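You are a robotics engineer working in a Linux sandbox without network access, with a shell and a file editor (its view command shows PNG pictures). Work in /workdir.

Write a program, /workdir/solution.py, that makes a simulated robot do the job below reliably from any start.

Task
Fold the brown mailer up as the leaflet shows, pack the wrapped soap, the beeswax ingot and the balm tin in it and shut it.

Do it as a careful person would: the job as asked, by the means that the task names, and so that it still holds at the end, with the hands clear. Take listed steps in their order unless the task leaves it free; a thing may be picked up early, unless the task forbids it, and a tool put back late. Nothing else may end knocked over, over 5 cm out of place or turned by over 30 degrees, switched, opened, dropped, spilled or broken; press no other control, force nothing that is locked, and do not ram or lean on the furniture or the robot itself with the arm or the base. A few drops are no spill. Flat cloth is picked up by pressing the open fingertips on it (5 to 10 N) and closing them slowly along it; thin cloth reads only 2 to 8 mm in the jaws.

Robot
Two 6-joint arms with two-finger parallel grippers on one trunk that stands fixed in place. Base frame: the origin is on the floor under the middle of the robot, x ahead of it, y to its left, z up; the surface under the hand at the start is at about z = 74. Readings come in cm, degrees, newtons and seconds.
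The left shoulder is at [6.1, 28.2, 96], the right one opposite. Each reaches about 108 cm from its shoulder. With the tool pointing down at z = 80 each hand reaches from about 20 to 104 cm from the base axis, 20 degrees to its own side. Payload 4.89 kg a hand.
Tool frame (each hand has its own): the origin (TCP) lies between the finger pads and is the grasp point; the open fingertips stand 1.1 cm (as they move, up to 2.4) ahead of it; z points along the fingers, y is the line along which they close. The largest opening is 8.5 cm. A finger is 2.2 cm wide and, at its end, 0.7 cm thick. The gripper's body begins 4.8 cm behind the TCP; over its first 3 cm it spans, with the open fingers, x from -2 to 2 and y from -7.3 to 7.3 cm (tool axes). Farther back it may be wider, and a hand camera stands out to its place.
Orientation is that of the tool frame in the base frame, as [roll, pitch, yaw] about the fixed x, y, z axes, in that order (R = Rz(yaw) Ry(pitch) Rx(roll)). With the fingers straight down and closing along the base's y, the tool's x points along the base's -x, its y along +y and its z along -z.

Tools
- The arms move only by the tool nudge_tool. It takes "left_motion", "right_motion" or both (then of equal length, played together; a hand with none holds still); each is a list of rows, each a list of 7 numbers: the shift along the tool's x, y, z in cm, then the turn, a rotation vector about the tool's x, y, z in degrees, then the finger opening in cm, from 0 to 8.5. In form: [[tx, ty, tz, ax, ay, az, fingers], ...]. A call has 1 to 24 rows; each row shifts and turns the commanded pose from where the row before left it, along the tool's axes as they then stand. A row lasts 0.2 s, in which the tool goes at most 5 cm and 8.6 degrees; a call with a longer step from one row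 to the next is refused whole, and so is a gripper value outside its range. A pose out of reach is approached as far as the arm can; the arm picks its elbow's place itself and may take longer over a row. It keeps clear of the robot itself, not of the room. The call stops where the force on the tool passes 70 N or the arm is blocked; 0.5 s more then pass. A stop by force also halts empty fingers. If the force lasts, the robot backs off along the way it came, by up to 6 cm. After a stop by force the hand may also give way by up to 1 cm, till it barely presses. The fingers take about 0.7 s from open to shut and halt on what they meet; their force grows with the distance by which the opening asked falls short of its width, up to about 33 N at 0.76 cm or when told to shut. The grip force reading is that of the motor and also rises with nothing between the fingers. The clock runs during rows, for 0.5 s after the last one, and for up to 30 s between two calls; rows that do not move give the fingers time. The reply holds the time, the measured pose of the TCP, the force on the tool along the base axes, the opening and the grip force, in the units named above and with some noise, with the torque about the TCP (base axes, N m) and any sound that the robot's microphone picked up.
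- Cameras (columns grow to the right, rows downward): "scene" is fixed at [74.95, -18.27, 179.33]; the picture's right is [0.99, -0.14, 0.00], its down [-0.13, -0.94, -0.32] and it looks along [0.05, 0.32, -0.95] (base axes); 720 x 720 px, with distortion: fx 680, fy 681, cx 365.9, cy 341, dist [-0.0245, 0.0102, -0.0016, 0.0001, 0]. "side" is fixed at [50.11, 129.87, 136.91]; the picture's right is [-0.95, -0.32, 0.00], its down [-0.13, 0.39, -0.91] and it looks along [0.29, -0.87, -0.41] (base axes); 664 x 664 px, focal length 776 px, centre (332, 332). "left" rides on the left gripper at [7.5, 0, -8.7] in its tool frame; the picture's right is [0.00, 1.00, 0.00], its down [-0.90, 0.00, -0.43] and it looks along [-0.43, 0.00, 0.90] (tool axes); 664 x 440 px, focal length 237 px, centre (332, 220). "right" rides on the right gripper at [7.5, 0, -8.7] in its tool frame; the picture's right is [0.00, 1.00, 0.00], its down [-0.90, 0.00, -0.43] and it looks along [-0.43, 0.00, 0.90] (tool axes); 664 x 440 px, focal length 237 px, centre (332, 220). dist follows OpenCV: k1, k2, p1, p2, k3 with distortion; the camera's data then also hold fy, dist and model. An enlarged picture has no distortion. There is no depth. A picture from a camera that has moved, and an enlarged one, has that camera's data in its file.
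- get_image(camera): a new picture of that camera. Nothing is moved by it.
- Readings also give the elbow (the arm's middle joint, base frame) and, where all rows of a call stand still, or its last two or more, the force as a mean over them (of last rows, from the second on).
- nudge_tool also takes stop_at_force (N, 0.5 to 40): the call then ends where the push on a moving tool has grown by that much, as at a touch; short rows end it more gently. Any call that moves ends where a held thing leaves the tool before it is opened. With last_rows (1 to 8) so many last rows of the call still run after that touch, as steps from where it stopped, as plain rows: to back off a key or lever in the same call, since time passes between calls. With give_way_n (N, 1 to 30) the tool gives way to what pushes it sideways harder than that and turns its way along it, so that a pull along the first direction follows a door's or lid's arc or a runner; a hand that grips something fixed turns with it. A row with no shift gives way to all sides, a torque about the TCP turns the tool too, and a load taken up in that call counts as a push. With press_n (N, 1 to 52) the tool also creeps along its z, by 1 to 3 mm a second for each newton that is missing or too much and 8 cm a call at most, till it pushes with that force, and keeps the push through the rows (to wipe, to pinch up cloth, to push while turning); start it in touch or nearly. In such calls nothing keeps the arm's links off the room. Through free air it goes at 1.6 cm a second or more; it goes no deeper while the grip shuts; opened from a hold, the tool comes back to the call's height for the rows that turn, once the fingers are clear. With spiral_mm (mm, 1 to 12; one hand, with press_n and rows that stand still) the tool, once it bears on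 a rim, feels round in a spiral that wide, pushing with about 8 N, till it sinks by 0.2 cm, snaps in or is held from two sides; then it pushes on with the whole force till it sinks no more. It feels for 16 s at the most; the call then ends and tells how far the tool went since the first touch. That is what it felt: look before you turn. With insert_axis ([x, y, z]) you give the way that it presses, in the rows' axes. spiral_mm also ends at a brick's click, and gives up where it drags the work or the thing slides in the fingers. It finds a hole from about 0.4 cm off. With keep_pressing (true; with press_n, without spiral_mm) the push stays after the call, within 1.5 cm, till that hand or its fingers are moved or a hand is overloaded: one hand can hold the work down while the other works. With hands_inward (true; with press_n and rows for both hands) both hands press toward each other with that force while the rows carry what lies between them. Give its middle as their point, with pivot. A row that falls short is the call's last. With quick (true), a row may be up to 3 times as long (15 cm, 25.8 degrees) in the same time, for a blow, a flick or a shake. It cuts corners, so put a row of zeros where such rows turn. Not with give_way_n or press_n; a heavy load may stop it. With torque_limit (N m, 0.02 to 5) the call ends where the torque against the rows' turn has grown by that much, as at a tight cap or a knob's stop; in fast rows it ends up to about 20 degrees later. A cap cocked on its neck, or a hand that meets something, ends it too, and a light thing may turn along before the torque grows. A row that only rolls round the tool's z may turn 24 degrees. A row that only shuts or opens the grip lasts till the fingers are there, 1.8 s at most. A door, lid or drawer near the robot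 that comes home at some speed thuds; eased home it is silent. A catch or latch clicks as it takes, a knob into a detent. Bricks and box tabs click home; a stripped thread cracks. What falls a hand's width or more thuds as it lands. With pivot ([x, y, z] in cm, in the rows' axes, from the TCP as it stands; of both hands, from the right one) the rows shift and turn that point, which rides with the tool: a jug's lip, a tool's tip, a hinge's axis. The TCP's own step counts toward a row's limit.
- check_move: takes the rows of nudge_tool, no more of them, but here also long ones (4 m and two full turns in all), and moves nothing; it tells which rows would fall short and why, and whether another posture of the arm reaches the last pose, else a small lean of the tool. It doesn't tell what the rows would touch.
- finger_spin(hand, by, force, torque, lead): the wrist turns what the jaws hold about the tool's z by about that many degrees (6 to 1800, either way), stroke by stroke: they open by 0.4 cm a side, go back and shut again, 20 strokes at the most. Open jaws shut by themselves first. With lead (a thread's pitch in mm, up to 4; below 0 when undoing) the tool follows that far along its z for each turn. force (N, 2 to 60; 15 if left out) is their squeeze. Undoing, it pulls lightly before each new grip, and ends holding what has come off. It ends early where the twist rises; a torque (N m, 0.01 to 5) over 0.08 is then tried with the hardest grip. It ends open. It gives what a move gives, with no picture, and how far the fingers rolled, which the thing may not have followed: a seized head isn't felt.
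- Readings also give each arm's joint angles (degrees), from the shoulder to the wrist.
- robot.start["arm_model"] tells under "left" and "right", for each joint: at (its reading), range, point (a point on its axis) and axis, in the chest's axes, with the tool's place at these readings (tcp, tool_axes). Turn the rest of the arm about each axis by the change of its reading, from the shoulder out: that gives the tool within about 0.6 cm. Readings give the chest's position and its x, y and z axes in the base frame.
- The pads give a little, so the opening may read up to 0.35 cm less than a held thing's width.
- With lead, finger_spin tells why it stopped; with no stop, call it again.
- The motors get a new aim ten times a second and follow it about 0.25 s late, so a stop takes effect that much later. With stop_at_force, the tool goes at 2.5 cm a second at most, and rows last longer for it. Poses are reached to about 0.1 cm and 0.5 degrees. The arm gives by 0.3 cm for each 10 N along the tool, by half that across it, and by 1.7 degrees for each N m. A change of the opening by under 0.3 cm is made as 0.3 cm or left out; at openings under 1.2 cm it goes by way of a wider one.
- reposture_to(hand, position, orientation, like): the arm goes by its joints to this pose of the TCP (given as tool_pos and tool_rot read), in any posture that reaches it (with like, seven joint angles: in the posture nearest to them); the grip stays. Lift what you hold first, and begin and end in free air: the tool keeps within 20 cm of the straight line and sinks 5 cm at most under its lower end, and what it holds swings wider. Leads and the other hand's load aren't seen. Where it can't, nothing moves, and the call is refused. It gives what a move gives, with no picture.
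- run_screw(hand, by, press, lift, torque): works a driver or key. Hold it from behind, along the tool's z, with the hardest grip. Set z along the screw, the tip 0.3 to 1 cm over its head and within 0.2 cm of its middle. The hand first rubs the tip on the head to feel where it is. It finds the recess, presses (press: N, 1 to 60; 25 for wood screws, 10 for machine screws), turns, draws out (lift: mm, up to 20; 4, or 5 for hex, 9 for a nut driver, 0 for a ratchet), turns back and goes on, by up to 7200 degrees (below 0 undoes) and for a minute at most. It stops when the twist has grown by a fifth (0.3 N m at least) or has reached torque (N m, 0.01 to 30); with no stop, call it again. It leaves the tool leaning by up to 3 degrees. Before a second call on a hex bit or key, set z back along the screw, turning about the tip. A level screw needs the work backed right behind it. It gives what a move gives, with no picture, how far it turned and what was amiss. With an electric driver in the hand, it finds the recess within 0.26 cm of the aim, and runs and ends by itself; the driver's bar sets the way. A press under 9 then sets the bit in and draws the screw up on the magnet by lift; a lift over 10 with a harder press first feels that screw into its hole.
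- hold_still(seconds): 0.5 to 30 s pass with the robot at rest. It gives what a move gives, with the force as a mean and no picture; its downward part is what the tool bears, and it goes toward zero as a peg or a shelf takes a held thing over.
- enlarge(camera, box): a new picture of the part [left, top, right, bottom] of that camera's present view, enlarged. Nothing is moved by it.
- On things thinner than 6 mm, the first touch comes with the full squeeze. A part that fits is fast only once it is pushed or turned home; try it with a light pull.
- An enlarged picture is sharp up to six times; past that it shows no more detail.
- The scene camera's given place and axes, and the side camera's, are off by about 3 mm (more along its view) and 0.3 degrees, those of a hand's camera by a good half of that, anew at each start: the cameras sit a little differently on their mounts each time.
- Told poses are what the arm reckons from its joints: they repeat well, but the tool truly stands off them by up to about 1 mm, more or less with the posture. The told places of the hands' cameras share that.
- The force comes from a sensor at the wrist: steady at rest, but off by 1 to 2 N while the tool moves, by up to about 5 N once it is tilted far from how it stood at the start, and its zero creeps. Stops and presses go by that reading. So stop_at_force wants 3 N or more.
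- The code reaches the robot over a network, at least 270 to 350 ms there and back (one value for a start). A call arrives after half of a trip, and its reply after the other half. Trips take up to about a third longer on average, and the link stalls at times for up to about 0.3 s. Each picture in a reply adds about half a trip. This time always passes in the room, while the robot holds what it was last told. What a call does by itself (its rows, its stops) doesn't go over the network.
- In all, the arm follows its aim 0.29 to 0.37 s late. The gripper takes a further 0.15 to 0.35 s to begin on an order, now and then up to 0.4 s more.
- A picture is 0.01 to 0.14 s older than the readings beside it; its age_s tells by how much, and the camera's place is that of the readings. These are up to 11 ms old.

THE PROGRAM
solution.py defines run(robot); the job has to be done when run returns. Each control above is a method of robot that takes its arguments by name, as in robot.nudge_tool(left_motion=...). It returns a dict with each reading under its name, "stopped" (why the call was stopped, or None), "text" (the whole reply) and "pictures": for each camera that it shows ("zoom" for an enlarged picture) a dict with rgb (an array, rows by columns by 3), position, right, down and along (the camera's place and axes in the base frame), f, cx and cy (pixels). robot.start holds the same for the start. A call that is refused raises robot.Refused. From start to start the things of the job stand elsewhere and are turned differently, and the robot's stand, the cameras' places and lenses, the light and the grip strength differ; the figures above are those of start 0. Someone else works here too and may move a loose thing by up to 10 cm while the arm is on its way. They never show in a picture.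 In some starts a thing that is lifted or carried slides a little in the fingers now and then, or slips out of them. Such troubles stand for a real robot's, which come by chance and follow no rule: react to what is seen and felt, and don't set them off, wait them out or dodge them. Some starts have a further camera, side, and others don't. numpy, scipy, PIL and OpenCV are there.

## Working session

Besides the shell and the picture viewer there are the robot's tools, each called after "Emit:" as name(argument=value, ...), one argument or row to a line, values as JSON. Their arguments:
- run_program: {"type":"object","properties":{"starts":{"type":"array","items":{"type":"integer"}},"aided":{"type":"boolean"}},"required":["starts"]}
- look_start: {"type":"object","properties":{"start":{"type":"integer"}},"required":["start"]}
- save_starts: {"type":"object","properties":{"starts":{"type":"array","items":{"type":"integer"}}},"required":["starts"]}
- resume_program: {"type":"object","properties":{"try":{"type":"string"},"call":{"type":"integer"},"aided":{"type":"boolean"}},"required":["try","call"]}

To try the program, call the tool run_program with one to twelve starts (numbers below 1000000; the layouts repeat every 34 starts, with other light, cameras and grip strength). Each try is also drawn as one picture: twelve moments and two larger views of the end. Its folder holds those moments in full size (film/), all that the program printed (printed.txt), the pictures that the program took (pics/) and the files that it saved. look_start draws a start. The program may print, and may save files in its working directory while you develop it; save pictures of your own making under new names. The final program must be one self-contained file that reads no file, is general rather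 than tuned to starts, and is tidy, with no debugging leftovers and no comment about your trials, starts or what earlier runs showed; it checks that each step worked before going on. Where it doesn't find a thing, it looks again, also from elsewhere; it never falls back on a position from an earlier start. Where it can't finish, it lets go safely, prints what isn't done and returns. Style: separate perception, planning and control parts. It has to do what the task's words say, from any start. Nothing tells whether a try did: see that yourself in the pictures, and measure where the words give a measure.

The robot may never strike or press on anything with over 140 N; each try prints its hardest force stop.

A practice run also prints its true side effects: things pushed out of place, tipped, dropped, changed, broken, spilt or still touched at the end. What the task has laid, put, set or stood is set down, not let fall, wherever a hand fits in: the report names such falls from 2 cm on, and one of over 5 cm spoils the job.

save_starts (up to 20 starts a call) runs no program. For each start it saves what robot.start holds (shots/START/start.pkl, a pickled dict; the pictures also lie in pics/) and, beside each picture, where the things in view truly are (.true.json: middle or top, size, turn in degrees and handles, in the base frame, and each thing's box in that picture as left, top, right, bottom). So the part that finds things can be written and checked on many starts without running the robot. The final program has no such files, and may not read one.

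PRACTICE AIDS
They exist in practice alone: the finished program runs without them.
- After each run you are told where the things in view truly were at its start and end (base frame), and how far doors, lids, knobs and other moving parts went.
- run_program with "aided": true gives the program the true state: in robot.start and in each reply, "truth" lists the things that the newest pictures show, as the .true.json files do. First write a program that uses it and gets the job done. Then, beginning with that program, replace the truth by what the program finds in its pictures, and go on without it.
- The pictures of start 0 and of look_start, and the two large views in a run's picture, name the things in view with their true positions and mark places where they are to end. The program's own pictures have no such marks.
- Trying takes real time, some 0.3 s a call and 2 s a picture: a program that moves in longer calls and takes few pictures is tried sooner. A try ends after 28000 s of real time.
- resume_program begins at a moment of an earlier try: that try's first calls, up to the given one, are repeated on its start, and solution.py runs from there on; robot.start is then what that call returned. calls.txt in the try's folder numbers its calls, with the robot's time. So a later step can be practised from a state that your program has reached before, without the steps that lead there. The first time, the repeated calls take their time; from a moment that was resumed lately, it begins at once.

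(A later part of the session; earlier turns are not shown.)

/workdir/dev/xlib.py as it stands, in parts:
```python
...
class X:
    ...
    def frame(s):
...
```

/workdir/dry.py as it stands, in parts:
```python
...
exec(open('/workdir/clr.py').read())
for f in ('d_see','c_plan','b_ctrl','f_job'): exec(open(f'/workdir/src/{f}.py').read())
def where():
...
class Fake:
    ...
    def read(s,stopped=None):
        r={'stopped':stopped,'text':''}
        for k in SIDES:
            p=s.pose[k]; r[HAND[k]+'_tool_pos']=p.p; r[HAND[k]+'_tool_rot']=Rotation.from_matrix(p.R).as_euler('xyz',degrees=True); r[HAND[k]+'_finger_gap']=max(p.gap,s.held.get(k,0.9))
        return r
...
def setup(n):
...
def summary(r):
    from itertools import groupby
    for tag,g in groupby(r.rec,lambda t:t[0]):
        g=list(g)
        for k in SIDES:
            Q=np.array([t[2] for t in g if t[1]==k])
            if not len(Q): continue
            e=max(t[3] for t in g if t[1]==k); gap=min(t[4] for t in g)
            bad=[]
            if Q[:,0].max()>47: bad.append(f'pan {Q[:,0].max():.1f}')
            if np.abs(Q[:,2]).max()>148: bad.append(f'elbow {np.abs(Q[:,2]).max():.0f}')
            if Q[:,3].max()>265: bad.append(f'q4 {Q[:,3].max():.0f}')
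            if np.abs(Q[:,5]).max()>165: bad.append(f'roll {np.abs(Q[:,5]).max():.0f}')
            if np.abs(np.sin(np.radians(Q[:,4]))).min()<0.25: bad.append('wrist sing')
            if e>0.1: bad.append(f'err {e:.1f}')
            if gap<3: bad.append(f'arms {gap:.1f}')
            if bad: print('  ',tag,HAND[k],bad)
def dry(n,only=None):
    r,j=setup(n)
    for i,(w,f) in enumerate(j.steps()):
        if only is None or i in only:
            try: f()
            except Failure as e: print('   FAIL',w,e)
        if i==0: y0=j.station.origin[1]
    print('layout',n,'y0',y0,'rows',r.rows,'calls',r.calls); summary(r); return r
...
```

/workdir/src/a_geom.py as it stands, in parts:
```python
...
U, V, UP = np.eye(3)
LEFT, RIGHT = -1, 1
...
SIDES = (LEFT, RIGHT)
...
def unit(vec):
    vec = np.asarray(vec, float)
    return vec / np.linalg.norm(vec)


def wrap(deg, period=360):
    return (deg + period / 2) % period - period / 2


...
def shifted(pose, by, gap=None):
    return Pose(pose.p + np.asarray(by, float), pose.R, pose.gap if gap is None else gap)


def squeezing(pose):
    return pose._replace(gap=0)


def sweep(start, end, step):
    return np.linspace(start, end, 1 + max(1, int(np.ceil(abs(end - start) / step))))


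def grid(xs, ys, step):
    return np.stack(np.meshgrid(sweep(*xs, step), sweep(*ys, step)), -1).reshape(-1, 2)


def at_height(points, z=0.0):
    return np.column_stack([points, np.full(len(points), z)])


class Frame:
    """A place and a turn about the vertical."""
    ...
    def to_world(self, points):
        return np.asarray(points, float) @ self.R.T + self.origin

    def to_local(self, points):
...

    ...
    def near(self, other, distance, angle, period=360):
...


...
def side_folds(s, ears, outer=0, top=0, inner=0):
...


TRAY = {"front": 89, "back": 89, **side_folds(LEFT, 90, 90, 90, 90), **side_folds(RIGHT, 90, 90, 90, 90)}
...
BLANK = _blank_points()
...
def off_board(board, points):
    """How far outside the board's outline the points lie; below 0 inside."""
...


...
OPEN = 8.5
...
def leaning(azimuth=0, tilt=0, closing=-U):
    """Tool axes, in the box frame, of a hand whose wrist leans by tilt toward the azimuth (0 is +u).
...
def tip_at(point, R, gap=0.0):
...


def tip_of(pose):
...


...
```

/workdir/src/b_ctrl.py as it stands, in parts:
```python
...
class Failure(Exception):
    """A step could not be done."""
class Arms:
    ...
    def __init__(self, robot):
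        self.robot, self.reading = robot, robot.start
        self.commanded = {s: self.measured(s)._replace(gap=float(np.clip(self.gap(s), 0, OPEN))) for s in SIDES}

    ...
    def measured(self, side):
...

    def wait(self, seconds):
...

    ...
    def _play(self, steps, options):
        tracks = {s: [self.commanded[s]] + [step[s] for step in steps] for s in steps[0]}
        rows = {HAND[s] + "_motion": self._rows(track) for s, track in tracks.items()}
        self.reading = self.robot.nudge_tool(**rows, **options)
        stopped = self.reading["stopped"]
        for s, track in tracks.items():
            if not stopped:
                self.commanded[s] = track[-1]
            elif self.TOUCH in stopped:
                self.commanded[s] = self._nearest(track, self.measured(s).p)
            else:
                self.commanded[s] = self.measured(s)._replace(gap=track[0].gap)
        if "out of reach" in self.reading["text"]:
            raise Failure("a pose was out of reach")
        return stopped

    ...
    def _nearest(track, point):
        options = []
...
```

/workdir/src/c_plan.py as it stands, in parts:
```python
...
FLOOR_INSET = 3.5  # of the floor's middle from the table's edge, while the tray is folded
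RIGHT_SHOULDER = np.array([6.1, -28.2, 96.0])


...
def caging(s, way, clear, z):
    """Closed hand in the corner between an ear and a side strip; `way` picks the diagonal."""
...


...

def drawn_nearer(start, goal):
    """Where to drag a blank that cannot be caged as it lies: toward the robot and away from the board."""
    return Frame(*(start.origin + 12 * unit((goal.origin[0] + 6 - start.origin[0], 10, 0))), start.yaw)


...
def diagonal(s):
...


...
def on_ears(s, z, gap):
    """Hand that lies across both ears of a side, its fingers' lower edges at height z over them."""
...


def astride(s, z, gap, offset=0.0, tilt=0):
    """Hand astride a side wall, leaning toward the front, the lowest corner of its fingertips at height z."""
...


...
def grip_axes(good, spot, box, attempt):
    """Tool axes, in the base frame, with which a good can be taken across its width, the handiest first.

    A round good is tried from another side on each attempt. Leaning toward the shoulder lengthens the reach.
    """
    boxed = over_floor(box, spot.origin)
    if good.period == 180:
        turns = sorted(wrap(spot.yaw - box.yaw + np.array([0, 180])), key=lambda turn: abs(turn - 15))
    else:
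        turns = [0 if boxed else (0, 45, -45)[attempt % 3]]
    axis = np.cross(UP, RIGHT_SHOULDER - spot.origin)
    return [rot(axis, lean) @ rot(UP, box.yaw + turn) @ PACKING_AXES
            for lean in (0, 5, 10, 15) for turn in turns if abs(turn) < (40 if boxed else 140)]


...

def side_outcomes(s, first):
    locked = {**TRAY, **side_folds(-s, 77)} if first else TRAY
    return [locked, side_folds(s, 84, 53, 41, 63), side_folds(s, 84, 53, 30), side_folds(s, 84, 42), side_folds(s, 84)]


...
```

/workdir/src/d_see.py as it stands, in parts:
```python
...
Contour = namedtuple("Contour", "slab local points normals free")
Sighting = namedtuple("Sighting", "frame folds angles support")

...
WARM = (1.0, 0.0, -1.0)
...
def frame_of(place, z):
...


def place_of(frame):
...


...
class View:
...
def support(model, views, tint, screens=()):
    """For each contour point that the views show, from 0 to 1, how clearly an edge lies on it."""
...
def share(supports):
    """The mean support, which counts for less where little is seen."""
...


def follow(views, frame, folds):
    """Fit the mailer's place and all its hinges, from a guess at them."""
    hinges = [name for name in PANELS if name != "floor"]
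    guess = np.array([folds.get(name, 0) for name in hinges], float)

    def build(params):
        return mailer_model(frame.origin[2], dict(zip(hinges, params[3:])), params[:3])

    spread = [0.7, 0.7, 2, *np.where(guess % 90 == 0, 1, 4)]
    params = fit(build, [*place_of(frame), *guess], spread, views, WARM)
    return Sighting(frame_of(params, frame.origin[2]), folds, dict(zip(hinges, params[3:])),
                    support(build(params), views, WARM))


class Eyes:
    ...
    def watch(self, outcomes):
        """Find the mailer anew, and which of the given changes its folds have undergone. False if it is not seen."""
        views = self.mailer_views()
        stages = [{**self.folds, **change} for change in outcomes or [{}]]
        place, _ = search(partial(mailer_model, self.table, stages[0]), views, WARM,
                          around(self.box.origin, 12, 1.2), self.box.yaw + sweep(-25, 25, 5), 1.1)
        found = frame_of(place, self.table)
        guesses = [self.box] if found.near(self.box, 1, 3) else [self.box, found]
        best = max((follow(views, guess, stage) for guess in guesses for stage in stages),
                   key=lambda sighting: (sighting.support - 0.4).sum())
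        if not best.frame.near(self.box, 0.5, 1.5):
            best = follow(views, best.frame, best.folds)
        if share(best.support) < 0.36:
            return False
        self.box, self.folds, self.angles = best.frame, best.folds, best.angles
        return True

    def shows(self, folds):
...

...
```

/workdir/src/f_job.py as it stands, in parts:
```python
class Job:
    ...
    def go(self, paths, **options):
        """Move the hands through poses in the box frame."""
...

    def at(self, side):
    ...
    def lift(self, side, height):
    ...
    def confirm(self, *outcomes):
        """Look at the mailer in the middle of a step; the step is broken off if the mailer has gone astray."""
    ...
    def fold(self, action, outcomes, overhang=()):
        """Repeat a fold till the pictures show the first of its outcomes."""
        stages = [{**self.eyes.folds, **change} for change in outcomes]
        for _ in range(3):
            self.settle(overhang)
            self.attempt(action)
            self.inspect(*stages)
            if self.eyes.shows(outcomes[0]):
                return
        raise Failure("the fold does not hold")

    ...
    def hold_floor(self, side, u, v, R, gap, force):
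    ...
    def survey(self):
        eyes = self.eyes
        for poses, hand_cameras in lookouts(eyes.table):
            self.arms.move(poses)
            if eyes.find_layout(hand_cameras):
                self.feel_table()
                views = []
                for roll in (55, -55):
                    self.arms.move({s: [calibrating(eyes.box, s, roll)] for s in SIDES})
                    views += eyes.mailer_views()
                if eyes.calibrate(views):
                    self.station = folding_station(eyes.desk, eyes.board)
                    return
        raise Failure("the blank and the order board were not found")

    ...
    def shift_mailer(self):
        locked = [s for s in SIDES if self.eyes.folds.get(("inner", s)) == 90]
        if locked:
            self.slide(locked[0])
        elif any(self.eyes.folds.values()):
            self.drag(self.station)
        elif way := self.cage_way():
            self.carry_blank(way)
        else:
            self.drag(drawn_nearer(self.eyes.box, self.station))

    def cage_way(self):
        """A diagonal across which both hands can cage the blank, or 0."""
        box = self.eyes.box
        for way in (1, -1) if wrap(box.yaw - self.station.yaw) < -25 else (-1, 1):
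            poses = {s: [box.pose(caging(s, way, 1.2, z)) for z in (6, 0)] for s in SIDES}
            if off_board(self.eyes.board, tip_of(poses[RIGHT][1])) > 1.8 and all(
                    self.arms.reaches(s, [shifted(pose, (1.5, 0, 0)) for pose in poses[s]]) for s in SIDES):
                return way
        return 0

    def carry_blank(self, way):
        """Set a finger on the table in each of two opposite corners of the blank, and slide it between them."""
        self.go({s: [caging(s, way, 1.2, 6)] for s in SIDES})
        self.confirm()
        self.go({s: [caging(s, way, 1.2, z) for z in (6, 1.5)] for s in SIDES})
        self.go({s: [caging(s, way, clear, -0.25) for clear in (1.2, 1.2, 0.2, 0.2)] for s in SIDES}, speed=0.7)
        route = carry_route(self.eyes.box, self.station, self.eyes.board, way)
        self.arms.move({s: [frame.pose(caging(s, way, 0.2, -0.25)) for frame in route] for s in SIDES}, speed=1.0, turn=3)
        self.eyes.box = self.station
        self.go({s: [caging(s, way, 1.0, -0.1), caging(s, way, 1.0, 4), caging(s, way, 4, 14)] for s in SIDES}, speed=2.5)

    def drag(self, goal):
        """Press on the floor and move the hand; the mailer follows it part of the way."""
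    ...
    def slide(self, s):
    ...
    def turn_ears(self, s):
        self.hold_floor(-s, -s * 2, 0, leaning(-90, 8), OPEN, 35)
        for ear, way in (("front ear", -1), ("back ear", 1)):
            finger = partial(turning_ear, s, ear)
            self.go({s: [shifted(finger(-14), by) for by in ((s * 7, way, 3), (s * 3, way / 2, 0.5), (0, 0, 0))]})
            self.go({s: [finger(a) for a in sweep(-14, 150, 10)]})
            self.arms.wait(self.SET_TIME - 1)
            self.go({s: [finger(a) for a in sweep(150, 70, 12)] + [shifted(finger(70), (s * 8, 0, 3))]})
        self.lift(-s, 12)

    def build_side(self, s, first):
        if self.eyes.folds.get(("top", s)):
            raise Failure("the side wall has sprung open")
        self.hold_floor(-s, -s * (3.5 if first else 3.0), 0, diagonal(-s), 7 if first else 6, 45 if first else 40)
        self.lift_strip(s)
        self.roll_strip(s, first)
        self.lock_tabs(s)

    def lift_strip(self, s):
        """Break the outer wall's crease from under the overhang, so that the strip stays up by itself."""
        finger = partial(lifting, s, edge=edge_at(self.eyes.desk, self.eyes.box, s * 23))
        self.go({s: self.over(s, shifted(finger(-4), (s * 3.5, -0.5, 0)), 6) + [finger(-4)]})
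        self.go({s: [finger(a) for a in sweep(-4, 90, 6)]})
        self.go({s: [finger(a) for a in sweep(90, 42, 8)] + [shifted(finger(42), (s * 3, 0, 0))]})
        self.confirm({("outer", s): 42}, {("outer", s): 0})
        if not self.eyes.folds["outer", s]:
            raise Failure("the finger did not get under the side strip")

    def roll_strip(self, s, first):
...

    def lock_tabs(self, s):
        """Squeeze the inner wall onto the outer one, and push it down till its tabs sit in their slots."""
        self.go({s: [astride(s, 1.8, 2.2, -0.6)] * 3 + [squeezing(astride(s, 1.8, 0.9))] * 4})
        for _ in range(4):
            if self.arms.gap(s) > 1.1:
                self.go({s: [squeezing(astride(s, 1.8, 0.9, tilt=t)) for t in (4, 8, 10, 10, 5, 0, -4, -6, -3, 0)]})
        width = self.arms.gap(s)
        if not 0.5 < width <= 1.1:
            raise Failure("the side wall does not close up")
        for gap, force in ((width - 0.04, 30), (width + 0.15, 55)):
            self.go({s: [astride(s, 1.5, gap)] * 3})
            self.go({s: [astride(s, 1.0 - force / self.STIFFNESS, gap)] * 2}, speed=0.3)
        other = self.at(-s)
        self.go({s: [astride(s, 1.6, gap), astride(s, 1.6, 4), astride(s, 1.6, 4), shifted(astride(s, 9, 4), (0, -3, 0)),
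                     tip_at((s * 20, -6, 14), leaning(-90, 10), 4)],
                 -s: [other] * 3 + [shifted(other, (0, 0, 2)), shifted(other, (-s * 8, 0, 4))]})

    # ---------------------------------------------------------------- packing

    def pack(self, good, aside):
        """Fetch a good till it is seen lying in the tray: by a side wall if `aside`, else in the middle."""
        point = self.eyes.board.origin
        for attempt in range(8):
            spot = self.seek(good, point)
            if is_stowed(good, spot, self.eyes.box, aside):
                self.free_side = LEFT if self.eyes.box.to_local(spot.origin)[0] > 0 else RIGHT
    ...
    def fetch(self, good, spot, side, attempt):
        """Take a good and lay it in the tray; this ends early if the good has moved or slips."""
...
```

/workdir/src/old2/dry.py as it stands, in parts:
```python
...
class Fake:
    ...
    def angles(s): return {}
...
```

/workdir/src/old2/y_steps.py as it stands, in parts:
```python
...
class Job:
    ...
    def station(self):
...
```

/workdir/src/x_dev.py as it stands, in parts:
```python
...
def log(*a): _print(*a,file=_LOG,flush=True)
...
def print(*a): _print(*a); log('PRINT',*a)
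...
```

```bash
cd /workdir; python3 - <<'E'
import re
def sub(f,a,b):
    t=open(f'src/{f}.py').read(); assert t.count(a)==1,(f,a,t.count(a)); open(f'src/{f}.py','w').write(t.replace(a,b))
# control
sub('b_ctrl','''        self.robot, self.reading = robot, robot.start
''','''        self.robot, self.reading, self.clicks = robot, robot.start, 0
''')
sub('b_ctrl','''        stopped = self.reading["stopped"]
        for s, track in tracks.items():
            if not stopped:
                self.commanded[s] = track[-1]
            elif self.TOUCH in stopped:
                self.commanded[s] = self._nearest(track, self.measured(s).p)
            else:
                self.commanded[s] = self.measured(s)._replace(gap=track[0].gap)
''','''        stopped = self.reading["stopped"]
        self.clicks += self.reading["text"].count("click")
        if not stopped:
            self.commanded.update({s: track[-1] for s, track in tracks.items()})
        elif self.TOUCH in stopped:
            self.commanded.update({s: self._nearest(track, self.measured(s).p) for s, track in tracks.items()})
        else:
            self.commanded = {s: self.measured(s)._replace(gap=self.commanded[s].gap) for s in SIDES}
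''')
# perception
sub('d_see','''Sighting = namedtuple("Sighting", "frame folds angles support")''','''Sighting = namedtuple("Sighting", "frame angles support")''')
sub('d_see','''    return Sighting(frame_of(params, frame.origin[2]), folds, dict(zip(hinges, params[3:])),
                    support(build(params), views, WARM))
''','''    return Sighting(frame_of(params, frame.origin[2]), dict(zip(hinges, params[3:])), support(build(params), views, WARM))


def nearest_stage(stages, angles):
    return min(stages, key=lambda stage: sum((angle - stage.get(name, 0)) ** 2 for name, angle in angles.items()))
''')
sub('d_see','''        if not best.frame.near(self.box, 0.5, 1.5):
            best = follow(views, best.frame, best.folds)
        if share(best.support) < 0.36:
            return False
        self.box, self.folds, self.angles = best.frame, best.folds, best.angles
''','''        stage = nearest_stage(stages, best.angles)
        if not best.frame.near(self.box, 0.5, 1.5):
            best = follow(views, best.frame, stage)
        if share(best.support) < 0.36:
            return False
        self.box, self.folds, self.angles = best.frame, stage, best.angles
''')
# planning
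sub('c_plan','''RIGHT_SHOULDER = np.array([6.1, -28.2, 96.0])
''','''ARM_BASE = {s: np.array([6.0, -s * 42.0, 96.0]) for s in SIDES}
REACH = 91.0  # from its arm's base, of a hand that points down at the table
''')
sub('c_plan','axis = np.cross(UP, RIGHT_SHOULDER - spot.origin)','axis = np.cross(UP, ARM_BASE[RIGHT] - spot.origin)')
sub('c_plan','''def drawn_nearer(start, goal):
    """Where to drag a blank that cannot be caged as it lies: toward the robot and away from the board."""
    return Frame(*(start.origin + 12 * unit((goal.origin[0] + 6 - start.origin[0], 10, 0))), start.yaw)
''','''def cage_room(box, board, way):
    """How much reach and clearance the hands have to spare when they cage the blank; below 0 they cannot."""
    tips = {s: box.to_world(tip_of(caging(s, way, 1.2, 0))) for s in SIDES}
    return min(off_board(board, tips[RIGHT]) - 1.8, *(REACH - np.linalg.norm((tips[s] - ARM_BASE[s])[:2]) for s in SIDES))


def cage_way(box, board, station):
    """A diagonal across which the blank can be caged, or 0."""
    ways = (1, -1) if wrap(box.yaw - station.yaw) < -25 else (-1, 1)
    return next((way for way in ways if cage_room(box, board, way) > 0), 0)


def drawn_nearer(desk, box, board):
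    """Where to drag a blank that cannot be caged as it lies."""
    def merit(goal):
        room = min(6, max(cage_room(goal, board, way) for way in (1, -1)))
        cramped = min(0, off_board(board, goal.to_world(BLANK)).min() - 2, desk.to_local(goal.origin)[1] - 8)
        return room + 3 * cramped - 0.05 * np.linalg.norm(goal.origin - box.origin)

    return max((Frame(*(box.origin + shift), box.yaw) for shift in at_height(grid((-12, 4), (-10, 10), 2))), key=merit)
''')
sub('c_plan','''    locked = {**TRAY, **side_folds(-s, 77)} if first else TRAY
    return [locked, side_folds(s, 84, 53, 41, 63), side_folds(s, 84, 53, 30), side_folds(s, 84, 42), side_folds(s, 84)]
''','''    locked = {**TRAY, **side_folds(-s, 75)} if first else TRAY
    return [locked, side_folds(s, 84, 52, 40, 65), side_folds(s, 84, 53, 30), *strip_outcomes(s)]
''')
sub('c_plan','''def side_outcomes(s, first):''','''def strip_outcomes(s):
    return [side_folds(s, 84, 42), side_folds(s, 75, 3, 16), side_folds(s, 80)]


def side_outcomes(s, first):''')
# job
t=open('src/f_job.py').read()
a=t.index('    def cage_way(self):'); b=t.index('    def carry_blank')
open('src/f_job.py','w').write(t[:a]+t[b:])
sub('f_job','''        locked = [s for s in SIDES if self.eyes.folds.get(("inner", s)) == 90]
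        if locked:
            self.slide(locked[0])
        elif any(self.eyes.folds.values()):
            self.drag(self.station)
        elif way := self.cage_way():
            self.carry_blank(way)
        else:
            self.drag(drawn_nearer(self.eyes.box, self.station))
''','''        eyes = self.eyes
        locked = [s for s in SIDES if eyes.folds.get(("inner", s)) == 90]
        if locked:
            self.slide(locked[0])
        elif any(eyes.folds.values()):
            self.drag(self.station)
        elif way := cage_way(eyes.box, eyes.board, self.station):
            self.carry_blank(way)
        else:
            self.drag(drawn_nearer(eyes.desk, eyes.box, eyes.board))
''')
sub('f_job','''            if self.eyes.shows(outcomes[0]):
''','''            if self.eyes.shows({name: outcomes[0][name] for name in outcomes[-1]}):
''')
sub('f_job','''        self.hold_floor(-s, -s * 2, 0, leaning(-90, 8), OPEN, 35)
        for ear, way in (("front ear", -1), ("back ear", 1)):
            finger = partial(turning_ear, s, ear)
            self.go({s: [shifted(finger(-14), by) for by in ((s * 7, way, 3), (s * 3, way / 2, 0.5), (0, 0, 0))]})
            self.go({s: [finger(a) for a in sweep(-14, 150, 10)]})
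            self.arms.wait(self.SET_TIME - 1)
            self.go({s: [finger(a) for a in sweep(150, 70, 12)] + [shifted(finger(70), (s * 8, 0, 3))]})
        self.lift(-s, 12)

    def build_side(self, s, first):
        if self.eyes.folds.get(("top", s)):
            raise Failure("the side wall has sprung open")
        self.hold_floor(-s, -s * (3.5 if first else 3.0), 0, diagonal(-s), 7 if first else 6, 45 if first else 40)
        self.lift_strip(s)
''','''        self.hold_floor(-s, -s * 2, 0, leaning(-90, 8), OPEN, 35)
        self.bend_ears(s)
        self.lift(-s, 12)

    def bend_ears(self, s):
        for ear, way in (("front ear", -1), ("back ear", 1)):
            finger, start = partial(turning_ear, s, ear), max(-14, self.eyes.angles[ear, s] - 30)
            self.go({s: [shifted(finger(start), by) for by in ((s * 7, way, 3), (s * 3, way / 2, 0.5), (0, 0, 0))]})
            self.go({s: [finger(a) for a in sweep(start, 150, 10)]})
            self.arms.wait(self.SET_TIME - 1)
            self.go({s: [finger(a) for a in sweep(150, 70, 12)] + [shifted(finger(70), (s * 8, 0, 3))]})

    def build_side(self, s, first):
        if self.eyes.folds.get(("inner", s)):
            raise Failure("the side wall has sprung open")
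        self.hold_floor(-s, -s * (3.5 if first else 3.0), 0, diagonal(-s), 7 if first else 6, 45 if first else 40)
        # Ears that have splayed out over the outer wall would wedge it down.
        if min(self.eyes.angles[ear, s] for ear in ("front ear", "back ear")) < 79:
            self.bend_ears(s)
        self.lift_strip(s)
''')
sub('f_job','''        self.confirm({("outer", s): 42}, {("outer", s): 0})
        if not self.eyes.folds["outer", s]:
            raise Failure("the finger did not get under the side strip")
''','''        self.confirm(*strip_outcomes(s))
        if not self.eyes.shows({("outer", s): 42}):
            raise Failure("the side strip has not risen")
''')
t=open('src/f_job.py').read()
a=t.index('    def lock_tabs(self, s):'); b=t.index('    # ---------------------------------------------------------------- packing')
t=t[:a]+'''    def lock_tabs(self, s, first):
        """Push the rolled wall down till its tabs click into their slots."""
        clicks = self.arms.clicks
        for eased in (6.35, 6.5, 6.65, 6.35):
            # Pressed past upright, the front and back walls would stand in the rolled wall's way.
            self.go({s: [astride(s, 1.8, 2.2, -0.6)] * 3, -s: [on_ears(-s, eased, 5.6) if first else self.at(-s)]})
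            width = self.squeeze_wall(s)
            for gap, force in ((width - 0.04, 30), (width + 0.15, 55)):
                self.go({s: [astride(s, 1.5, gap)] * 3})
                self.go({s: [astride(s, 1.0 - force / self.STIFFNESS, gap)] * 2}, speed=0.3)
            self.go({s: [astride(s, 1.6, gap)]})
            if self.arms.clicks > clicks:
                break
        other = self.at(-s)
        self.go({s: [astride(s, 1.6, 4)] * 2 + [shifted(astride(s, 9, 4), (0, -3, 0)), tip_at((s * 20, -6, 14), leaning(-90, 10), 4)],
                 -s: [other] * 2 + [shifted(other, (0, 0, 2)), shifted(other, (-s * 8, 0, 4))]})

    def squeeze_wall(self, s):
        """Squeeze the inner wall onto the outer one, rocking it while its tabs catch on the floor. Gives its width."""
        self.go({s: [squeezing(astride(s, 1.8, 0.9))] * 4})
        for _ in range(4):
            if self.arms.gap(s) > 1.1:
                self.go({s: [squeezing(astride(s, 1.8, 0.9, tilt=t)) for t in (4, 8, 10, 10, 5, 0, -4, -6, -3, 0)]})
        if not 0.5 < self.arms.gap(s) <= 1.1:
            raise Failure("the side wall does not close up")
        return self.arms.gap(s)

'''+t[b:]
t=t.replace('self.lock_tabs(s)','self.lock_tabs(s, first)')
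open('src/f_job.py','w').write(t)
t=open('dry.py').read()
t=t.replace("r={'stopped':stopped,'text':''}","r={'stopped':stopped,'text':'click'}").replace("except Failure as e: print('   FAIL',w,e)","except Failure as e: print('   FAIL',w,e); return").replace("np.abs(Q[:,2]).max()>148:","np.abs(Q[:,2]).max()>149:")
open('dry.py','w').write(t)
E
cat > /tmp/x.py <<'E'
import sys; sys.argv=['x']
src=open('/workdir/dry.py').read().split("if __name__")[0]; exec(src)
np.set_printoptions(precision=1,suppress=True)
for n in range(34):
    r,j=setup(n); j.survey(); e=j.eyes; o=''
    for it in range(4):
        w=cage_way(e.box,e.board,j.station)
        o+=f' {place_of(e.box)} room {cage_room(e.box,e.board,1):.1f} {cage_room(e.box,e.board,-1):.1f} way {w};'
        if w: break
        g=drawn_nearer(e.desk,e.box,e.board); o+=f' drag {(g.origin-e.box.origin)[:2]}'; e.box=Frame(*(e.box.origin+0.55*(g.origin-e.box.origin)),g.yaw)
    if it: print(n,o)
E
python3 /tmp/x.py; python3 dry.py 10 11 12 19 23 25 | head -30
```

```text
10  [ 77.4  29.8 -54. ] room -17.7 -0.2 way 0; drag [-6. -4.] [ 74.1  27.6 -54. ] room -13.8 3.7 way -1;
11  [ 74.   28.7 -44. ] room -17.2 -0.0 way 0; drag [-6. -2.] [ 70.7  27.6 -44. ] room -13.9 3.3 way -1;
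19  [ 73.8  25.  -42. ] room -15.4 -0.5 way 0; drag [-8.  4.] [ 69.4  27.2 -42. ] room -13.2 2.8 way -1;
23  [ 72.7  31.6 -45. ] room -17.7 -0.3 way 0; drag [-6. -4.] [ 69.4  29.4 -45. ] room -13.7 3.6 way -1;
25  [ 78.1  24.3 -35. ] room -20.3 -4.1 way 0; drag [-10.  -4.] [ 72.6  22.1 -35. ] room -14.5 1.7 way -1;
layout 10 y0 24.0 rows 2381 calls 200
layout 11 y0 22.0 rows 2365 calls 200
layout 12 y0 24.5 rows 2345 calls 194
layout 19 y0 24.5 rows 2345 calls 200
layout 23 y0 22.0 rows 2341 calls 200
layout 25 y0 22.0 rows 2345 calls 200
```

```bash
cd /workdir; ./mk dev; cat > lgs <<'E'
#!/bin/bash
# brief: setbacks, notable stops, weakest looks
for r in /workdir/runs/$1*; do echo "== $(basename $r) $(tail -n1 $r/calls.txt)"; grep -E "PRINT|Traceback|Error|stopped in|-> False|-> None" $r/log.txt | sed 's/  */ /g' | cut -c1-170 | head -${2:-12}
echo "  clicks: $(grep click $r/log.txt | awk '{print $1}' | xargs)  squeezes: $(grep -c squeeze_wall $r/log.txt) ears2: $(grep -c 'bend_ears<build' $r/log.txt) picks: $(grep -c 'pick<fetch.*TOUCH' $r/log.txt) drags: $(grep -c '] drag<' $r/log.txt) min share: $(grep ' watch ' $r/log.txt | grep -o '=0\.[0-9]* ->' | sort | head -1)"
done
E
chmod +x lgs
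```

```text
1589 solution.py
```

Emit:
run_program(
  starts=[29,12,19,25,11],
  aided=true,
)

```text
start 29: the program ran to its end; ended at 611 s after 258 calls; force stops 0; side effects: none; picture: runs/051_start29/film.png
truly, at the start (base frame, cm): brown mailer middle [75.8, 39.5, 74.1], turned -141.0 degrees; wrapped soap middle [89.3, -0.4, 75.8], turned -98.0 degrees; brown mailer inside top [76.0, 39.1, 74.3], turned -141.0 degrees; beeswax ingot middle [81.2, 0.7, 75.7], turned -98.0 degrees; balm tin middle [73.1, 1.9, 75.7], turned -98.0 degrees; brown mailer front wall middle [69.6, 47.0, 74.1], turned to 0.0 degrees (shut 90.0, open 0.0); brown mailer right front ear middle [59.7, 38.8, 74.1], turned to -0.0 degrees (shut 90.0, open 0.0); brown mailer right outer wall middle [65.1, 30.7, 74.1], turned to 0.0 degrees (shut 90.0, open 0.0); brown mailer right wall top middle [62.2, 28.4, 74.1], turned to 0.0 degrees (shut 90.0, open 0.0); brown mailer left front ear middle [79.6, 55.1, 74.1], turned to -0.0 degrees (shut 90.0, open 0.0); brown mailer right inner wall middle [59.4, 26.0, 74.1], turned to 0.0 degrees (shut 90.0, open 0.0); brown mailer back wall middle [82.0, 31.9, 74.1], turned to -0.0 degrees (shut 90.0, open 0.0); brown mailer left outer wall middle [86.4, 48.2, 74.1], turned to 0.0 degrees (shut 90.0, open 0.0); brown mailer right back ear middle [71.9, 23.8, 74.1], turned to 0.0 degrees (shut 90.0, open 0.0); brown mailer left wall top middle [89.3, 50.5, 74.1], turned to 0.0 degrees (shut 90.0, open 0.0); order board middle [81.2, 0.7, 74.4], turned -98.0 degrees
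truly, at the end (base frame, cm): brown mailer middle [69.4, 24.0, 74.1], turned -90.0 degrees; wrapped soap middle [86.4, 0.2, 75.8], turned -96.0 degrees; brown mailer inside top [69.8, 24.0, 74.3], turned -90.0 degrees; beeswax ingot middle [81.2, 0.7, 75.7], turned -98.0 degrees; balm tin middle [73.1, 1.9, 75.7], turned -98.0 degrees; order board middle [81.2, 0.7, 74.4], turned -98.0 degrees; brown mailer right lid wing middle [75.9, 12.2, 87.3], turned to -1.0 degrees (shut 90.0, open 0.0); brown mailer right back ear middle [72.9, 14.0, 77.4], turned to 89.6 degrees (shut 90.0, open 0.0); brown mailer right wall top middle [69.4, 14.0, 80.9], turned to 90.7 degrees (shut 90.0, open 0.0); brown mailer left wall top middle [69.4, 34.0, 80.9], turned to 93.0 degrees (shut 90.0, open 0.0); brown mailer right outer wall middle [69.4, 13.6, 77.6], turned to 89.6 degrees (shut 90.0, open 0.0); brown mailer left lid wing middle [75.9, 35.7, 87.3], turned to 0.0 degrees (shut 90.0, open 0.0); brown mailer right inner wall middle [69.4, 14.3, 77.6], turned to 88.7 degrees (shut 90.0, open 0.0); brown mailer left front ear middle [65.9, 34.0, 77.4], turned to 89.6 degrees (shut 90.0, open 0.0); brown mailer left outer wall middle [69.4, 34.3, 77.6], turned to 89.6 degrees (shut 90.0, open 0.0); brown mailer left inner wall middle [69.4, 33.6, 77.6], turned to 86.4 degrees (shut 90.0, open 0.0)
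truly, parts that move: brown mailer front wall turns from 90 (shut) to 0 (open) degrees: 0 at the start, -1.7 to 138.9 on the way, 89.4 at the end; brown mailer right front ear turns from 90 (shut) to 0 (open) degrees: -0 at the start, -8 to 143.1 on the way, 89.6 at the end; brown mailer right outer wall turns from 90 (shut) to 0 (open) degrees: 0 at the start, 0 to 94.4 on the way, 89.6 at the end; brown mailer right wall top turns from 90 (shut) to 0 (open) degrees: 0 at the start, -0.6 to 91.1 on the way, 90.7 at the end; brown mailer left front ear turns from 90 (shut) to 0 (open) degrees: -0 at the start, -8 to 155.6 on the way, 89.6 at the end; brown mailer right inner wall turns from 90 (shut) to 0 (open) degrees: 0 at the start, 0 to 111 on the way, 88.7 at the end; brown mailer back wall turns from 90 (shut) to 0 (open) degrees: -0 at the start, -0.9 to 139.3 on the way, 89.6 at the end; brown mailer left outer wall turns from 90 (shut) to 0 (open) degrees: 0 at the start, 0 to 90.4 on the way, 89.6 at the end
Giving up: the wrapped soap does not come to lie in the tray. Not done: pack the wrapped soap; pack the balm tin; pack the beeswax ingot; fold the right wing; fold the left wing; fold the tuck flap; shut the lid

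start 12: the program ran to its end; ended at 844 s after 357 calls; force stops 0; side effects: none; picture: runs/051_start12/film.png
truly, at the start (base frame, cm): brown mailer middle [81.0, 28.4, 74.1], turned -167.0 degrees; wrapped soap middle [83.0, -17.8, 75.8], turned -119.0 degrees; brown mailer inside top [81.1, 28.0, 74.3], turned -167.0 degrees; beeswax ingot middle [75.8, -13.8, 75.7], turned -119.0 degrees; balm tin middle [68.7, -9.8, 75.7], turned -119.0 degrees; brown mailer right front ear middle [66.3, 35.0, 74.1], turned to -0.0 degrees (shut 90.0, open 0.0); brown mailer right wall top middle [63.9, 24.5, 74.1], turned to 0.0 degrees (shut 90.0, open 0.0); brown mailer right inner wall middle [60.3, 23.7, 74.1], turned to 0.0 degrees (shut 90.0, open 0.0); brown mailer right outer wall middle [67.6, 25.4, 74.1], turned to 0.0 degrees (shut 90.0, open 0.0); brown mailer front wall middle [78.8, 37.9, 74.1], turned to 0.0 degrees (shut 90.0, open 0.0); order board middle [75.8, -13.8, 74.4], turned -119.0 degrees; brown mailer right back ear middle [70.6, 16.1, 74.1], turned to 0.0 degrees (shut 90.0, open 0.0); brown mailer back wall middle [83.1, 18.8, 74.1], turned to -0.0 degrees (shut 90.0, open 0.0); brown mailer right lid wing middle [73.8, 6.8, 74.1], turned to 0.0 degrees (shut 90.0, open 0.0); brown mailer left front ear middle [91.4, 40.7, 74.1], turned to -0.0 degrees (shut 90.0, open 0.0); brown mailer left outer wall middle [94.4, 31.5, 74.1], turned to 0.0 degrees (shut 90.0, open 0.0)
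truly, at the end (base frame, cm): brown mailer middle [69.6, 23.9, 74.1], turned -91.0 degrees; wrapped soap middle [69.8, 29.8, 75.2], turned 180.0 degrees; brown mailer inside top [70.0, 23.9, 74.3], turned -91.0 degrees; beeswax ingot middle [69.7, 23.9, 75.1], turned 179.0 degrees; balm tin middle [71.0, 18.1, 75.1], turned -119.0 degrees; brown mailer right wall top middle [69.3, 13.9, 80.9], turned to 91.7 degrees (shut 90.0, open 0.0); brown mailer right front ear middle [65.8, 14.0, 77.5], turned to 89.6 degrees (shut 90.0, open 0.0); brown mailer left wall top middle [69.8, 33.9, 80.9], turned to 91.8 degrees (shut 90.0, open 0.0); brown mailer left front ear middle [66.3, 34.0, 77.5], turned to 89.6 degrees (shut 90.0, open 0.0); brown mailer right outer wall middle [69.3, 13.6, 77.6], turned to 89.6 degrees (shut 90.0, open 0.0); brown mailer left outer wall middle [69.8, 34.3, 77.6], turned to 89.6 degrees (shut 90.0, open 0.0); brown mailer right inner wall middle [69.3, 14.3, 77.6], turned to 87.6 degrees (shut 90.0, open 0.0); brown mailer right lid wing middle [69.4, 14.7, 78.2], turned to 89.1 degrees (shut 90.0, open 0.0); brown mailer left inner wall middle [69.8, 33.6, 77.6], turned to 87.6 degrees (shut 90.0, open 0.0); brown mailer left lid wing middle [69.8, 33.1, 78.2], turned to 89.1 degrees (shut 90.0, open 0.0); brown mailer right back ear middle [72.8, 13.8, 77.4], turned to 89.6 degrees (shut 90.0, open 0.0)
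truly, parts that move: brown mailer right front ear turns from 90 (shut) to 0 (open) degrees: -0 at the start, -5.4 to 144.4 on the way, 89.6 at the end; brown mailer right wall top turns from 90 (shut) to 0 (open) degrees: 0 at the start, -0.7 to 98.6 on the way, 91.7 at the end; brown mailer right inner wall turns from 90 (shut) to 0 (open) degrees: 0 at the start, 0 to 100.9 on the way, 87.6 at the end; brown mailer right outer wall turns from 90 (shut) to 0 (open) degrees: 0 at the start, 0 to 94.9 on the way, 89.6 at the end; brown mailer front wall turns from 90 (shut) to 0 (open) degrees: 0 at the start, -1.9 to 137.5 on the way, 89.4 at the end; brown mailer right back ear turns from 90 (shut) to 0 (open) degrees: 0 at the start, -6.4 to 139.5 on the way, 89.6 at the end; brown mailer back wall turns from 90 (shut) to 0 (open) degrees: -0 at the start, -0.8 to 138.7 on the way, 90.9 at the end; brown mailer right lid wing turns from 90 (shut) to 0 (open) degrees: 0 at the start, 0 to 151.8 on the way, 89.1 at the end
The mailer is folded, packed and shut.

start 19: the program ran to its end; ended at 830 s after 361 calls; force stops 0; side effects: none; picture: runs/051_start19/film.png
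truly, at the start (base frame, cm): brown mailer middle [73.8, 25.0, 74.1], turned -42.0 degrees; wrapped soap middle [82.9, -1.7, 75.8], turned -32.0 degrees; brown mailer inside top [74.1, 25.3, 74.3], turned -42.0 degrees; beeswax ingot middle [78.6, -8.6, 75.7], turned -32.0 degrees; balm tin middle [74.2, -15.6, 75.7], turned -32.0 degrees; brown mailer left back ear middle [70.7, 40.7, 74.1], turned to 0.0 degrees (shut 90.0, open 0.0); brown mailer left wall top middle [60.8, 36.6, 74.1], turned to 0.0 degrees (shut 90.0, open 0.0); brown mailer left outer wall middle [63.6, 34.1, 74.1], turned to 0.0 degrees (shut 90.0, open 0.0); brown mailer left inner wall middle [58.1, 39.1, 74.1], turned to 0.0 degrees (shut 90.0, open 0.0); brown mailer left lid wing middle [78.1, 47.3, 74.1], turned to 0.0 degrees (shut 90.0, open 0.0); brown mailer left front ear middle [57.8, 26.3, 74.1], turned to -0.0 degrees (shut 90.0, open 0.0); brown mailer back wall middle [80.4, 32.3, 74.1], turned to -0.0 degrees (shut 90.0, open 0.0); order board middle [78.6, -8.6, 74.4], turned -32.0 degrees; brown mailer lid middle [86.8, 39.4, 74.1], turned to -0.0 degrees (shut 90.0, open 0.0); brown mailer front wall middle [67.3, 17.7, 74.1], turned to 0.0 degrees (shut 90.0, open 0.0); brown mailer tuck flap middle [93.0, 46.4, 74.1], turned to -0.0 degrees (shut 90.0, open 0.0)
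truly, at the end (base frame, cm): brown mailer middle [69.7, 24.4, 74.1], turned -91.0 degrees; wrapped soap middle [70.1, 30.2, 75.2], turned 0.0 degrees; brown mailer inside top [70.1, 24.4, 74.3], turned -91.0 degrees; beeswax ingot middle [70.0, 24.5, 75.1], turned -2.0 degrees; balm tin middle [71.7, 19.0, 75.1], turned -26.0 degrees; brown mailer left front ear middle [66.4, 34.5, 77.5], turned to 89.6 degrees (shut 90.0, open 0.0); brown mailer left wall top middle [69.9, 34.4, 80.9], turned to 91.7 degrees (shut 90.0, open 0.0); brown mailer right wall top middle [69.5, 14.4, 81.0], turned to 89.1 degrees (shut 90.0, open 0.0); brown mailer right front ear middle [65.9, 14.5, 77.5], turned to 89.6 degrees (shut 90.0, open 0.0); brown mailer left outer wall middle [69.9, 34.8, 77.6], turned to 89.6 degrees (shut 90.0, open 0.0); brown mailer right outer wall middle [69.5, 14.1, 77.6], turned to 89.6 degrees (shut 90.0, open 0.0); brown mailer left inner wall middle [69.9, 34.1, 77.6], turned to 87.7 degrees (shut 90.0, open 0.0); brown mailer left lid wing middle [70.0, 33.7, 78.2], turned to 89.1 degrees (shut 90.0, open 0.0); brown mailer right inner wall middle [69.5, 14.8, 77.6], turned to 90.3 degrees (shut 90.0, open 0.0); brown mailer right lid wing middle [69.6, 15.2, 78.2], turned to 89.1 degrees (shut 90.0, open 0.0); brown mailer left back ear middle [73.4, 34.4, 77.4], turned to 89.6 degrees (shut 90.0, open 0.0)
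truly, parts that move: brown mailer left back ear turns from 90 (shut) to 0 (open) degrees: 0 at the start, -1.2 to 153.8 on the way, 89.6 at the end; brown mailer left wall top turns from 90 (shut) to 0 (open) degrees: 0 at the start, 0 to 99.1 on the way, 91.7 at the end; brown mailer left outer wall turns from 90 (shut) to 0 (open) degrees: 0 at the start, 0 to 90.4 on the way, 89.6 at the end; brown mailer left inner wall turns from 90 (shut) to 0 (open) degrees: 0 at the start, 0 to 104.1 on the way, 87.7 at the end; brown mailer left lid wing turns from 90 (shut) to 0 (open) degrees: 0 at the start, 0 to 150.6 on the way, 89.1 at the end; brown mailer left front ear turns from 90 (shut) to 0 (open) degrees: -0 at the start, -9.4 to 157 on the way, 89.6 at the end; brown mailer back wall turns from 90 (shut) to 0 (open) degrees: -0 at the start, -1.1 to 139.2 on the way, 91 at the end; brown mailer lid turns from 90 (shut) to 0 (open) degrees: -0 at the start, -2.6 to 91.1 on the way, 91.1 at the end
The mailer is folded, packed and shut.

start 25: the program ran to its end; ended at 855 s after 360 calls; force stops 0; side effects: none; picture: runs/051_start25/film.png
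truly, at the start (base frame, cm): brown mailer middle [78.1, 24.3, 74.1], turned -35.0 degrees; wrapped soap middle [77.9, -27.1, 75.8], turned -167.0 degrees; brown mailer inside top [78.4, 24.6, 74.3], turned -35.0 degrees; beeswax ingot middle [76.1, -19.1, 75.7], turned -167.0 degrees; balm tin middle [74.2, -11.1, 75.7], turned -167.0 degrees; brown mailer left front ear middle [62.1, 23.7, 74.1], turned to -0.0 degrees (shut 90.0, open 0.0); brown mailer left outer wall middle [66.8, 32.1, 74.1], turned to -0.0 degrees (shut 90.0, open 0.0); brown mailer left wall top middle [63.8, 34.2, 74.1], turned to 0.0 degrees (shut 90.0, open 0.0); brown mailer left inner wall middle [60.7, 36.3, 74.1], turned to 0.0 degrees (shut 90.0, open 0.0); brown mailer front wall middle [72.6, 16.2, 74.1], turned to 0.0 degrees (shut 90.0, open 0.0); brown mailer left back ear middle [73.1, 39.6, 74.1], turned to 0.0 degrees (shut 90.0, open 0.0); brown mailer back wall middle [83.7, 32.4, 74.1], turned to -0.0 degrees (shut 90.0, open 0.0); order board middle [76.1, -19.1, 74.4], turned -167.0 degrees; brown mailer right front ear middle [83.2, 9.0, 74.1], turned to -0.0 degrees (shut 90.0, open 0.0); brown mailer right outer wall middle [89.4, 16.5, 74.1], turned to 0.0 degrees (shut 90.0, open 0.0); brown mailer left lid wing middle [79.6, 47.0, 74.1], turned to 0.0 degrees (shut 90.0, open 0.0)
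truly, at the end (base frame, cm): brown mailer middle [69.7, 22.0, 74.1], turned -90.0 degrees; wrapped soap middle [70.0, 27.8, 75.2], turned -180.0 degrees; brown mailer inside top [70.1, 22.0, 74.3], turned -90.0 degrees; beeswax ingot middle [69.9, 22.0, 75.1], turned 180.0 degrees; balm tin middle [71.7, 16.4, 75.1], turned -159.0 degrees; brown mailer right wall top middle [69.7, 12.0, 81.0], turned to 88.7 degrees (shut 90.0, open 0.0); brown mailer right front ear middle [66.1, 12.0, 77.5], turned to 89.6 degrees (shut 90.0, open 0.0); brown mailer left wall top middle [69.7, 32.1, 80.9], turned to 92.4 degrees (shut 90.0, open 0.0); brown mailer left front ear middle [66.1, 32.1, 77.5], turned to 89.6 degrees (shut 90.0, open 0.0); brown mailer right outer wall middle [69.7, 11.7, 77.6], turned to 89.6 degrees (shut 90.0, open 0.0); brown mailer left outer wall middle [69.7, 32.4, 77.6], turned to 89.6 degrees (shut 90.0, open 0.0); brown mailer right inner wall middle [69.7, 12.4, 77.6], turned to 90.7 degrees (shut 90.0, open 0.0); brown mailer right lid wing middle [69.7, 12.8, 78.2], turned to 89.1 degrees (shut 90.0, open 0.0); brown mailer left inner wall middle [69.7, 31.7, 77.6], turned to 87.0 degrees (shut 90.0, open 0.0); brown mailer left lid wing middle [69.8, 31.3, 78.2], turned to 89.1 degrees (shut 90.0, open 0.0); brown mailer right back ear middle [73.1, 12.0, 77.4], turned to 89.6 degrees (shut 90.0, open 0.0)
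truly, parts that move: brown mailer left front ear turns from 90 (shut) to 0 (open) degrees: -0 at the start, -7.7 to 154.3 on the way, 89.6 at the end; brown mailer left outer wall turns from 90 (shut) to 0 (open) degrees: -0 at the start, -0 to 90.4 on the way, 89.6 at the end; brown mailer left wall top turns from 90 (shut) to 0 (open) degrees: 0 at the start, 0 to 99.4 on the way, 92.4 at the end; brown mailer left inner wall turns from 90 (shut) to 0 (open) degrees: 0 at the start, 0 to 109.5 on the way, 87 at the end; brown mailer front wall turns from 90 (shut) to 0 (open) degrees: 0 at the start, -1.7 to 138.7 on the way, 89.4 at the end; brown mailer left back ear turns from 90 (shut) to 0 (open) degrees: 0 at the start, -1.2 to 152.9 on the way, 89.6 at the end; brown mailer back wall turns from 90 (shut) to 0 (open) degrees: -0 at the start, -1 to 139.2 on the way, 90.9 at the end; brown mailer right front ear turns from 90 (shut) to 0 (open) degrees: -0 at the start, -7.7 to 145.2 on the way, 89.6 at the end
The mailer is folded, packed and shut.

start 11: the program ran to its end; ended at 831 s after 343 calls; force stops 0; side effects: none; picture: runs/051_start11/film.png
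truly, at the start (base frame, cm): brown mailer middle [74.0, 28.7, 74.1], turned -44.0 degrees; wrapped soap middle [82.0, -7.4, 75.8], turned -67.0 degrees; brown mailer inside top [74.3, 29.0, 74.3], turned -44.0 degrees; beeswax ingot middle [74.5, -10.6, 75.7], turned -67.0 degrees; balm tin middle [67.0, -13.8, 75.7], turned -67.0 degrees; brown mailer left wall top middle [61.3, 40.8, 74.1], turned to 0.0 degrees (shut 90.0, open 0.0); brown mailer left outer wall middle [64.0, 38.2, 74.1], turned to 0.0 degrees (shut 90.0, open 0.0); brown mailer left inner wall middle [58.7, 43.3, 74.1], turned to 0.0 degrees (shut 90.0, open 0.0); brown mailer left back ear middle [71.3, 44.6, 74.1], turned to 0.0 degrees (shut 90.0, open 0.0); brown mailer left front ear middle [58.0, 30.6, 74.1], turned to -0.0 degrees (shut 90.0, open 0.0); brown mailer back wall middle [80.8, 35.9, 74.1], turned to -0.0 degrees (shut 90.0, open 0.0); brown mailer left lid wing middle [78.9, 51.0, 74.1], turned to 0.0 degrees (shut 90.0, open 0.0); brown mailer front wall middle [67.3, 21.7, 74.1], turned to 0.0 degrees (shut 90.0, open 0.0); brown mailer lid middle [87.4, 42.8, 74.1], turned to -0.0 degrees (shut 90.0, open 0.0); order board middle [74.5, -10.6, 74.4], turned -67.0 degrees; brown mailer right outer wall middle [84.0, 19.3, 74.1], turned to 0.0 degrees (shut 90.0, open 0.0)
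truly, at the end (base frame, cm): brown mailer middle [69.6, 22.1, 74.1], turned -91.0 degrees; wrapped soap middle [70.1, 27.8, 75.2], turned -4.0 degrees; brown mailer inside top [70.0, 22.1, 74.3], turned -91.0 degrees; beeswax ingot middle [69.8, 22.0, 75.1], turned -1.0 degrees; balm tin middle [71.1, 16.3, 75.1], turned -70.0 degrees; brown mailer right wall top middle [69.3, 12.1, 80.9], turned to 91.9 degrees (shut 90.0, open 0.0); brown mailer left wall top middle [69.8, 32.1, 80.9], turned to 91.9 degrees (shut 90.0, open 0.0); brown mailer left front ear middle [66.2, 32.2, 77.5], turned to 89.6 degrees (shut 90.0, open 0.0); brown mailer right front ear middle [65.8, 12.2, 77.5], turned to 89.6 degrees (shut 90.0, open 0.0); brown mailer right outer wall middle [69.3, 11.7, 77.6], turned to 89.6 degrees (shut 90.0, open 0.0); brown mailer left outer wall middle [69.8, 32.4, 77.6], turned to 89.6 degrees (shut 90.0, open 0.0); order board middle [74.5, -10.6, 74.4], turned -67.0 degrees; brown mailer right inner wall middle [69.3, 12.4, 77.6], turned to 87.5 degrees (shut 90.0, open 0.0); brown mailer right lid wing middle [69.4, 12.8, 78.2], turned to 89.1 degrees (shut 90.0, open 0.0); brown mailer left inner wall middle [69.8, 31.7, 77.6], turned to 87.5 degrees (shut 90.0, open 0.0); brown mailer left lid wing middle [69.8, 31.3, 78.2], turned to 89.1 degrees (shut 90.0, open 0.0)
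truly, parts that move: brown mailer left wall top turns from 90 (shut) to 0 (open) degrees: 0 at the start, 0 to 99.2 on the way, 91.9 at the end; brown mailer left outer wall turns from 90 (shut) to 0 (open) degrees: 0 at the start, 0 to 90.4 on the way, 89.6 at the end; brown mailer left inner wall turns from 90 (shut) to 0 (open) degrees: 0 at the start, 0 to 108.2 on the way, 87.5 at the end; brown mailer left back ear turns from 90 (shut) to 0 (open) degrees: 0 at the start, -1.1 to 149.4 on the way, 89.6 at the end; brown mailer left front ear turns from 90 (shut) to 0 (open) degrees: -0 at the start, -5.4 to 159.5 on the way, 89.6 at the end; brown mailer back wall turns from 90 (shut) to 0 (open) degrees: -0 at the start, -1.3 to 139.9 on the way, 91 at the end; brown mailer left lid wing turns from 90 (shut) to 0 (open) degrees: 0 at the start, -0.3 to 148.5 on the way, 89.1 at the end; brown mailer front wall turns from 90 (shut) to 0 (open) degrees: 0 at the start, -2 to 137.5 on the way, 89.3 at the end
The mailer is folded, packed and shut.
```

```bash
cd /workdir; ./lgs 051
```

```text
== 051_start11 343 830.2 s enlarge
PRINT The mailer is folded, packed and shut.
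  clicks: [144] [189]  squeezes: 4 ears2: 8 picks: 3 drags: 0 min share: =0.52 ->
== 051_start12 357 844.1 s enlarge
PRINT The mailer is folded, packed and shut.
  clicks: [144] [190]  squeezes: 3 ears2: 8 picks: 4 drags: 0 min share: =0.55 ->
== 051_start19 361 829.9 s enlarge
PRINT The mailer is folded, packed and shut.
  clicks: [161] [206]  squeezes: 3 ears2: 8 picks: 3 drags: 4 min share: =0.55 ->
== 051_start25 360 854.2 s enlarge
PRINT The mailer is folded, packed and shut.
  clicks: [161] [205]  squeezes: 3 ears2: 8 picks: 3 drags: 3 min share: =0.53 ->
== 051_start29 258 610.8 s nudge_tool
PRINT Giving up: the wrapped soap does not come to lie in the tray. Not done: pack the wrapped soap; pack the balm tin; pack the beeswax ingot; fold the right wing; fold 
  clicks: [145] [189]  squeezes: 2 ears2: 8 picks: 3 drags: 0 min share: =0.53 ->
```

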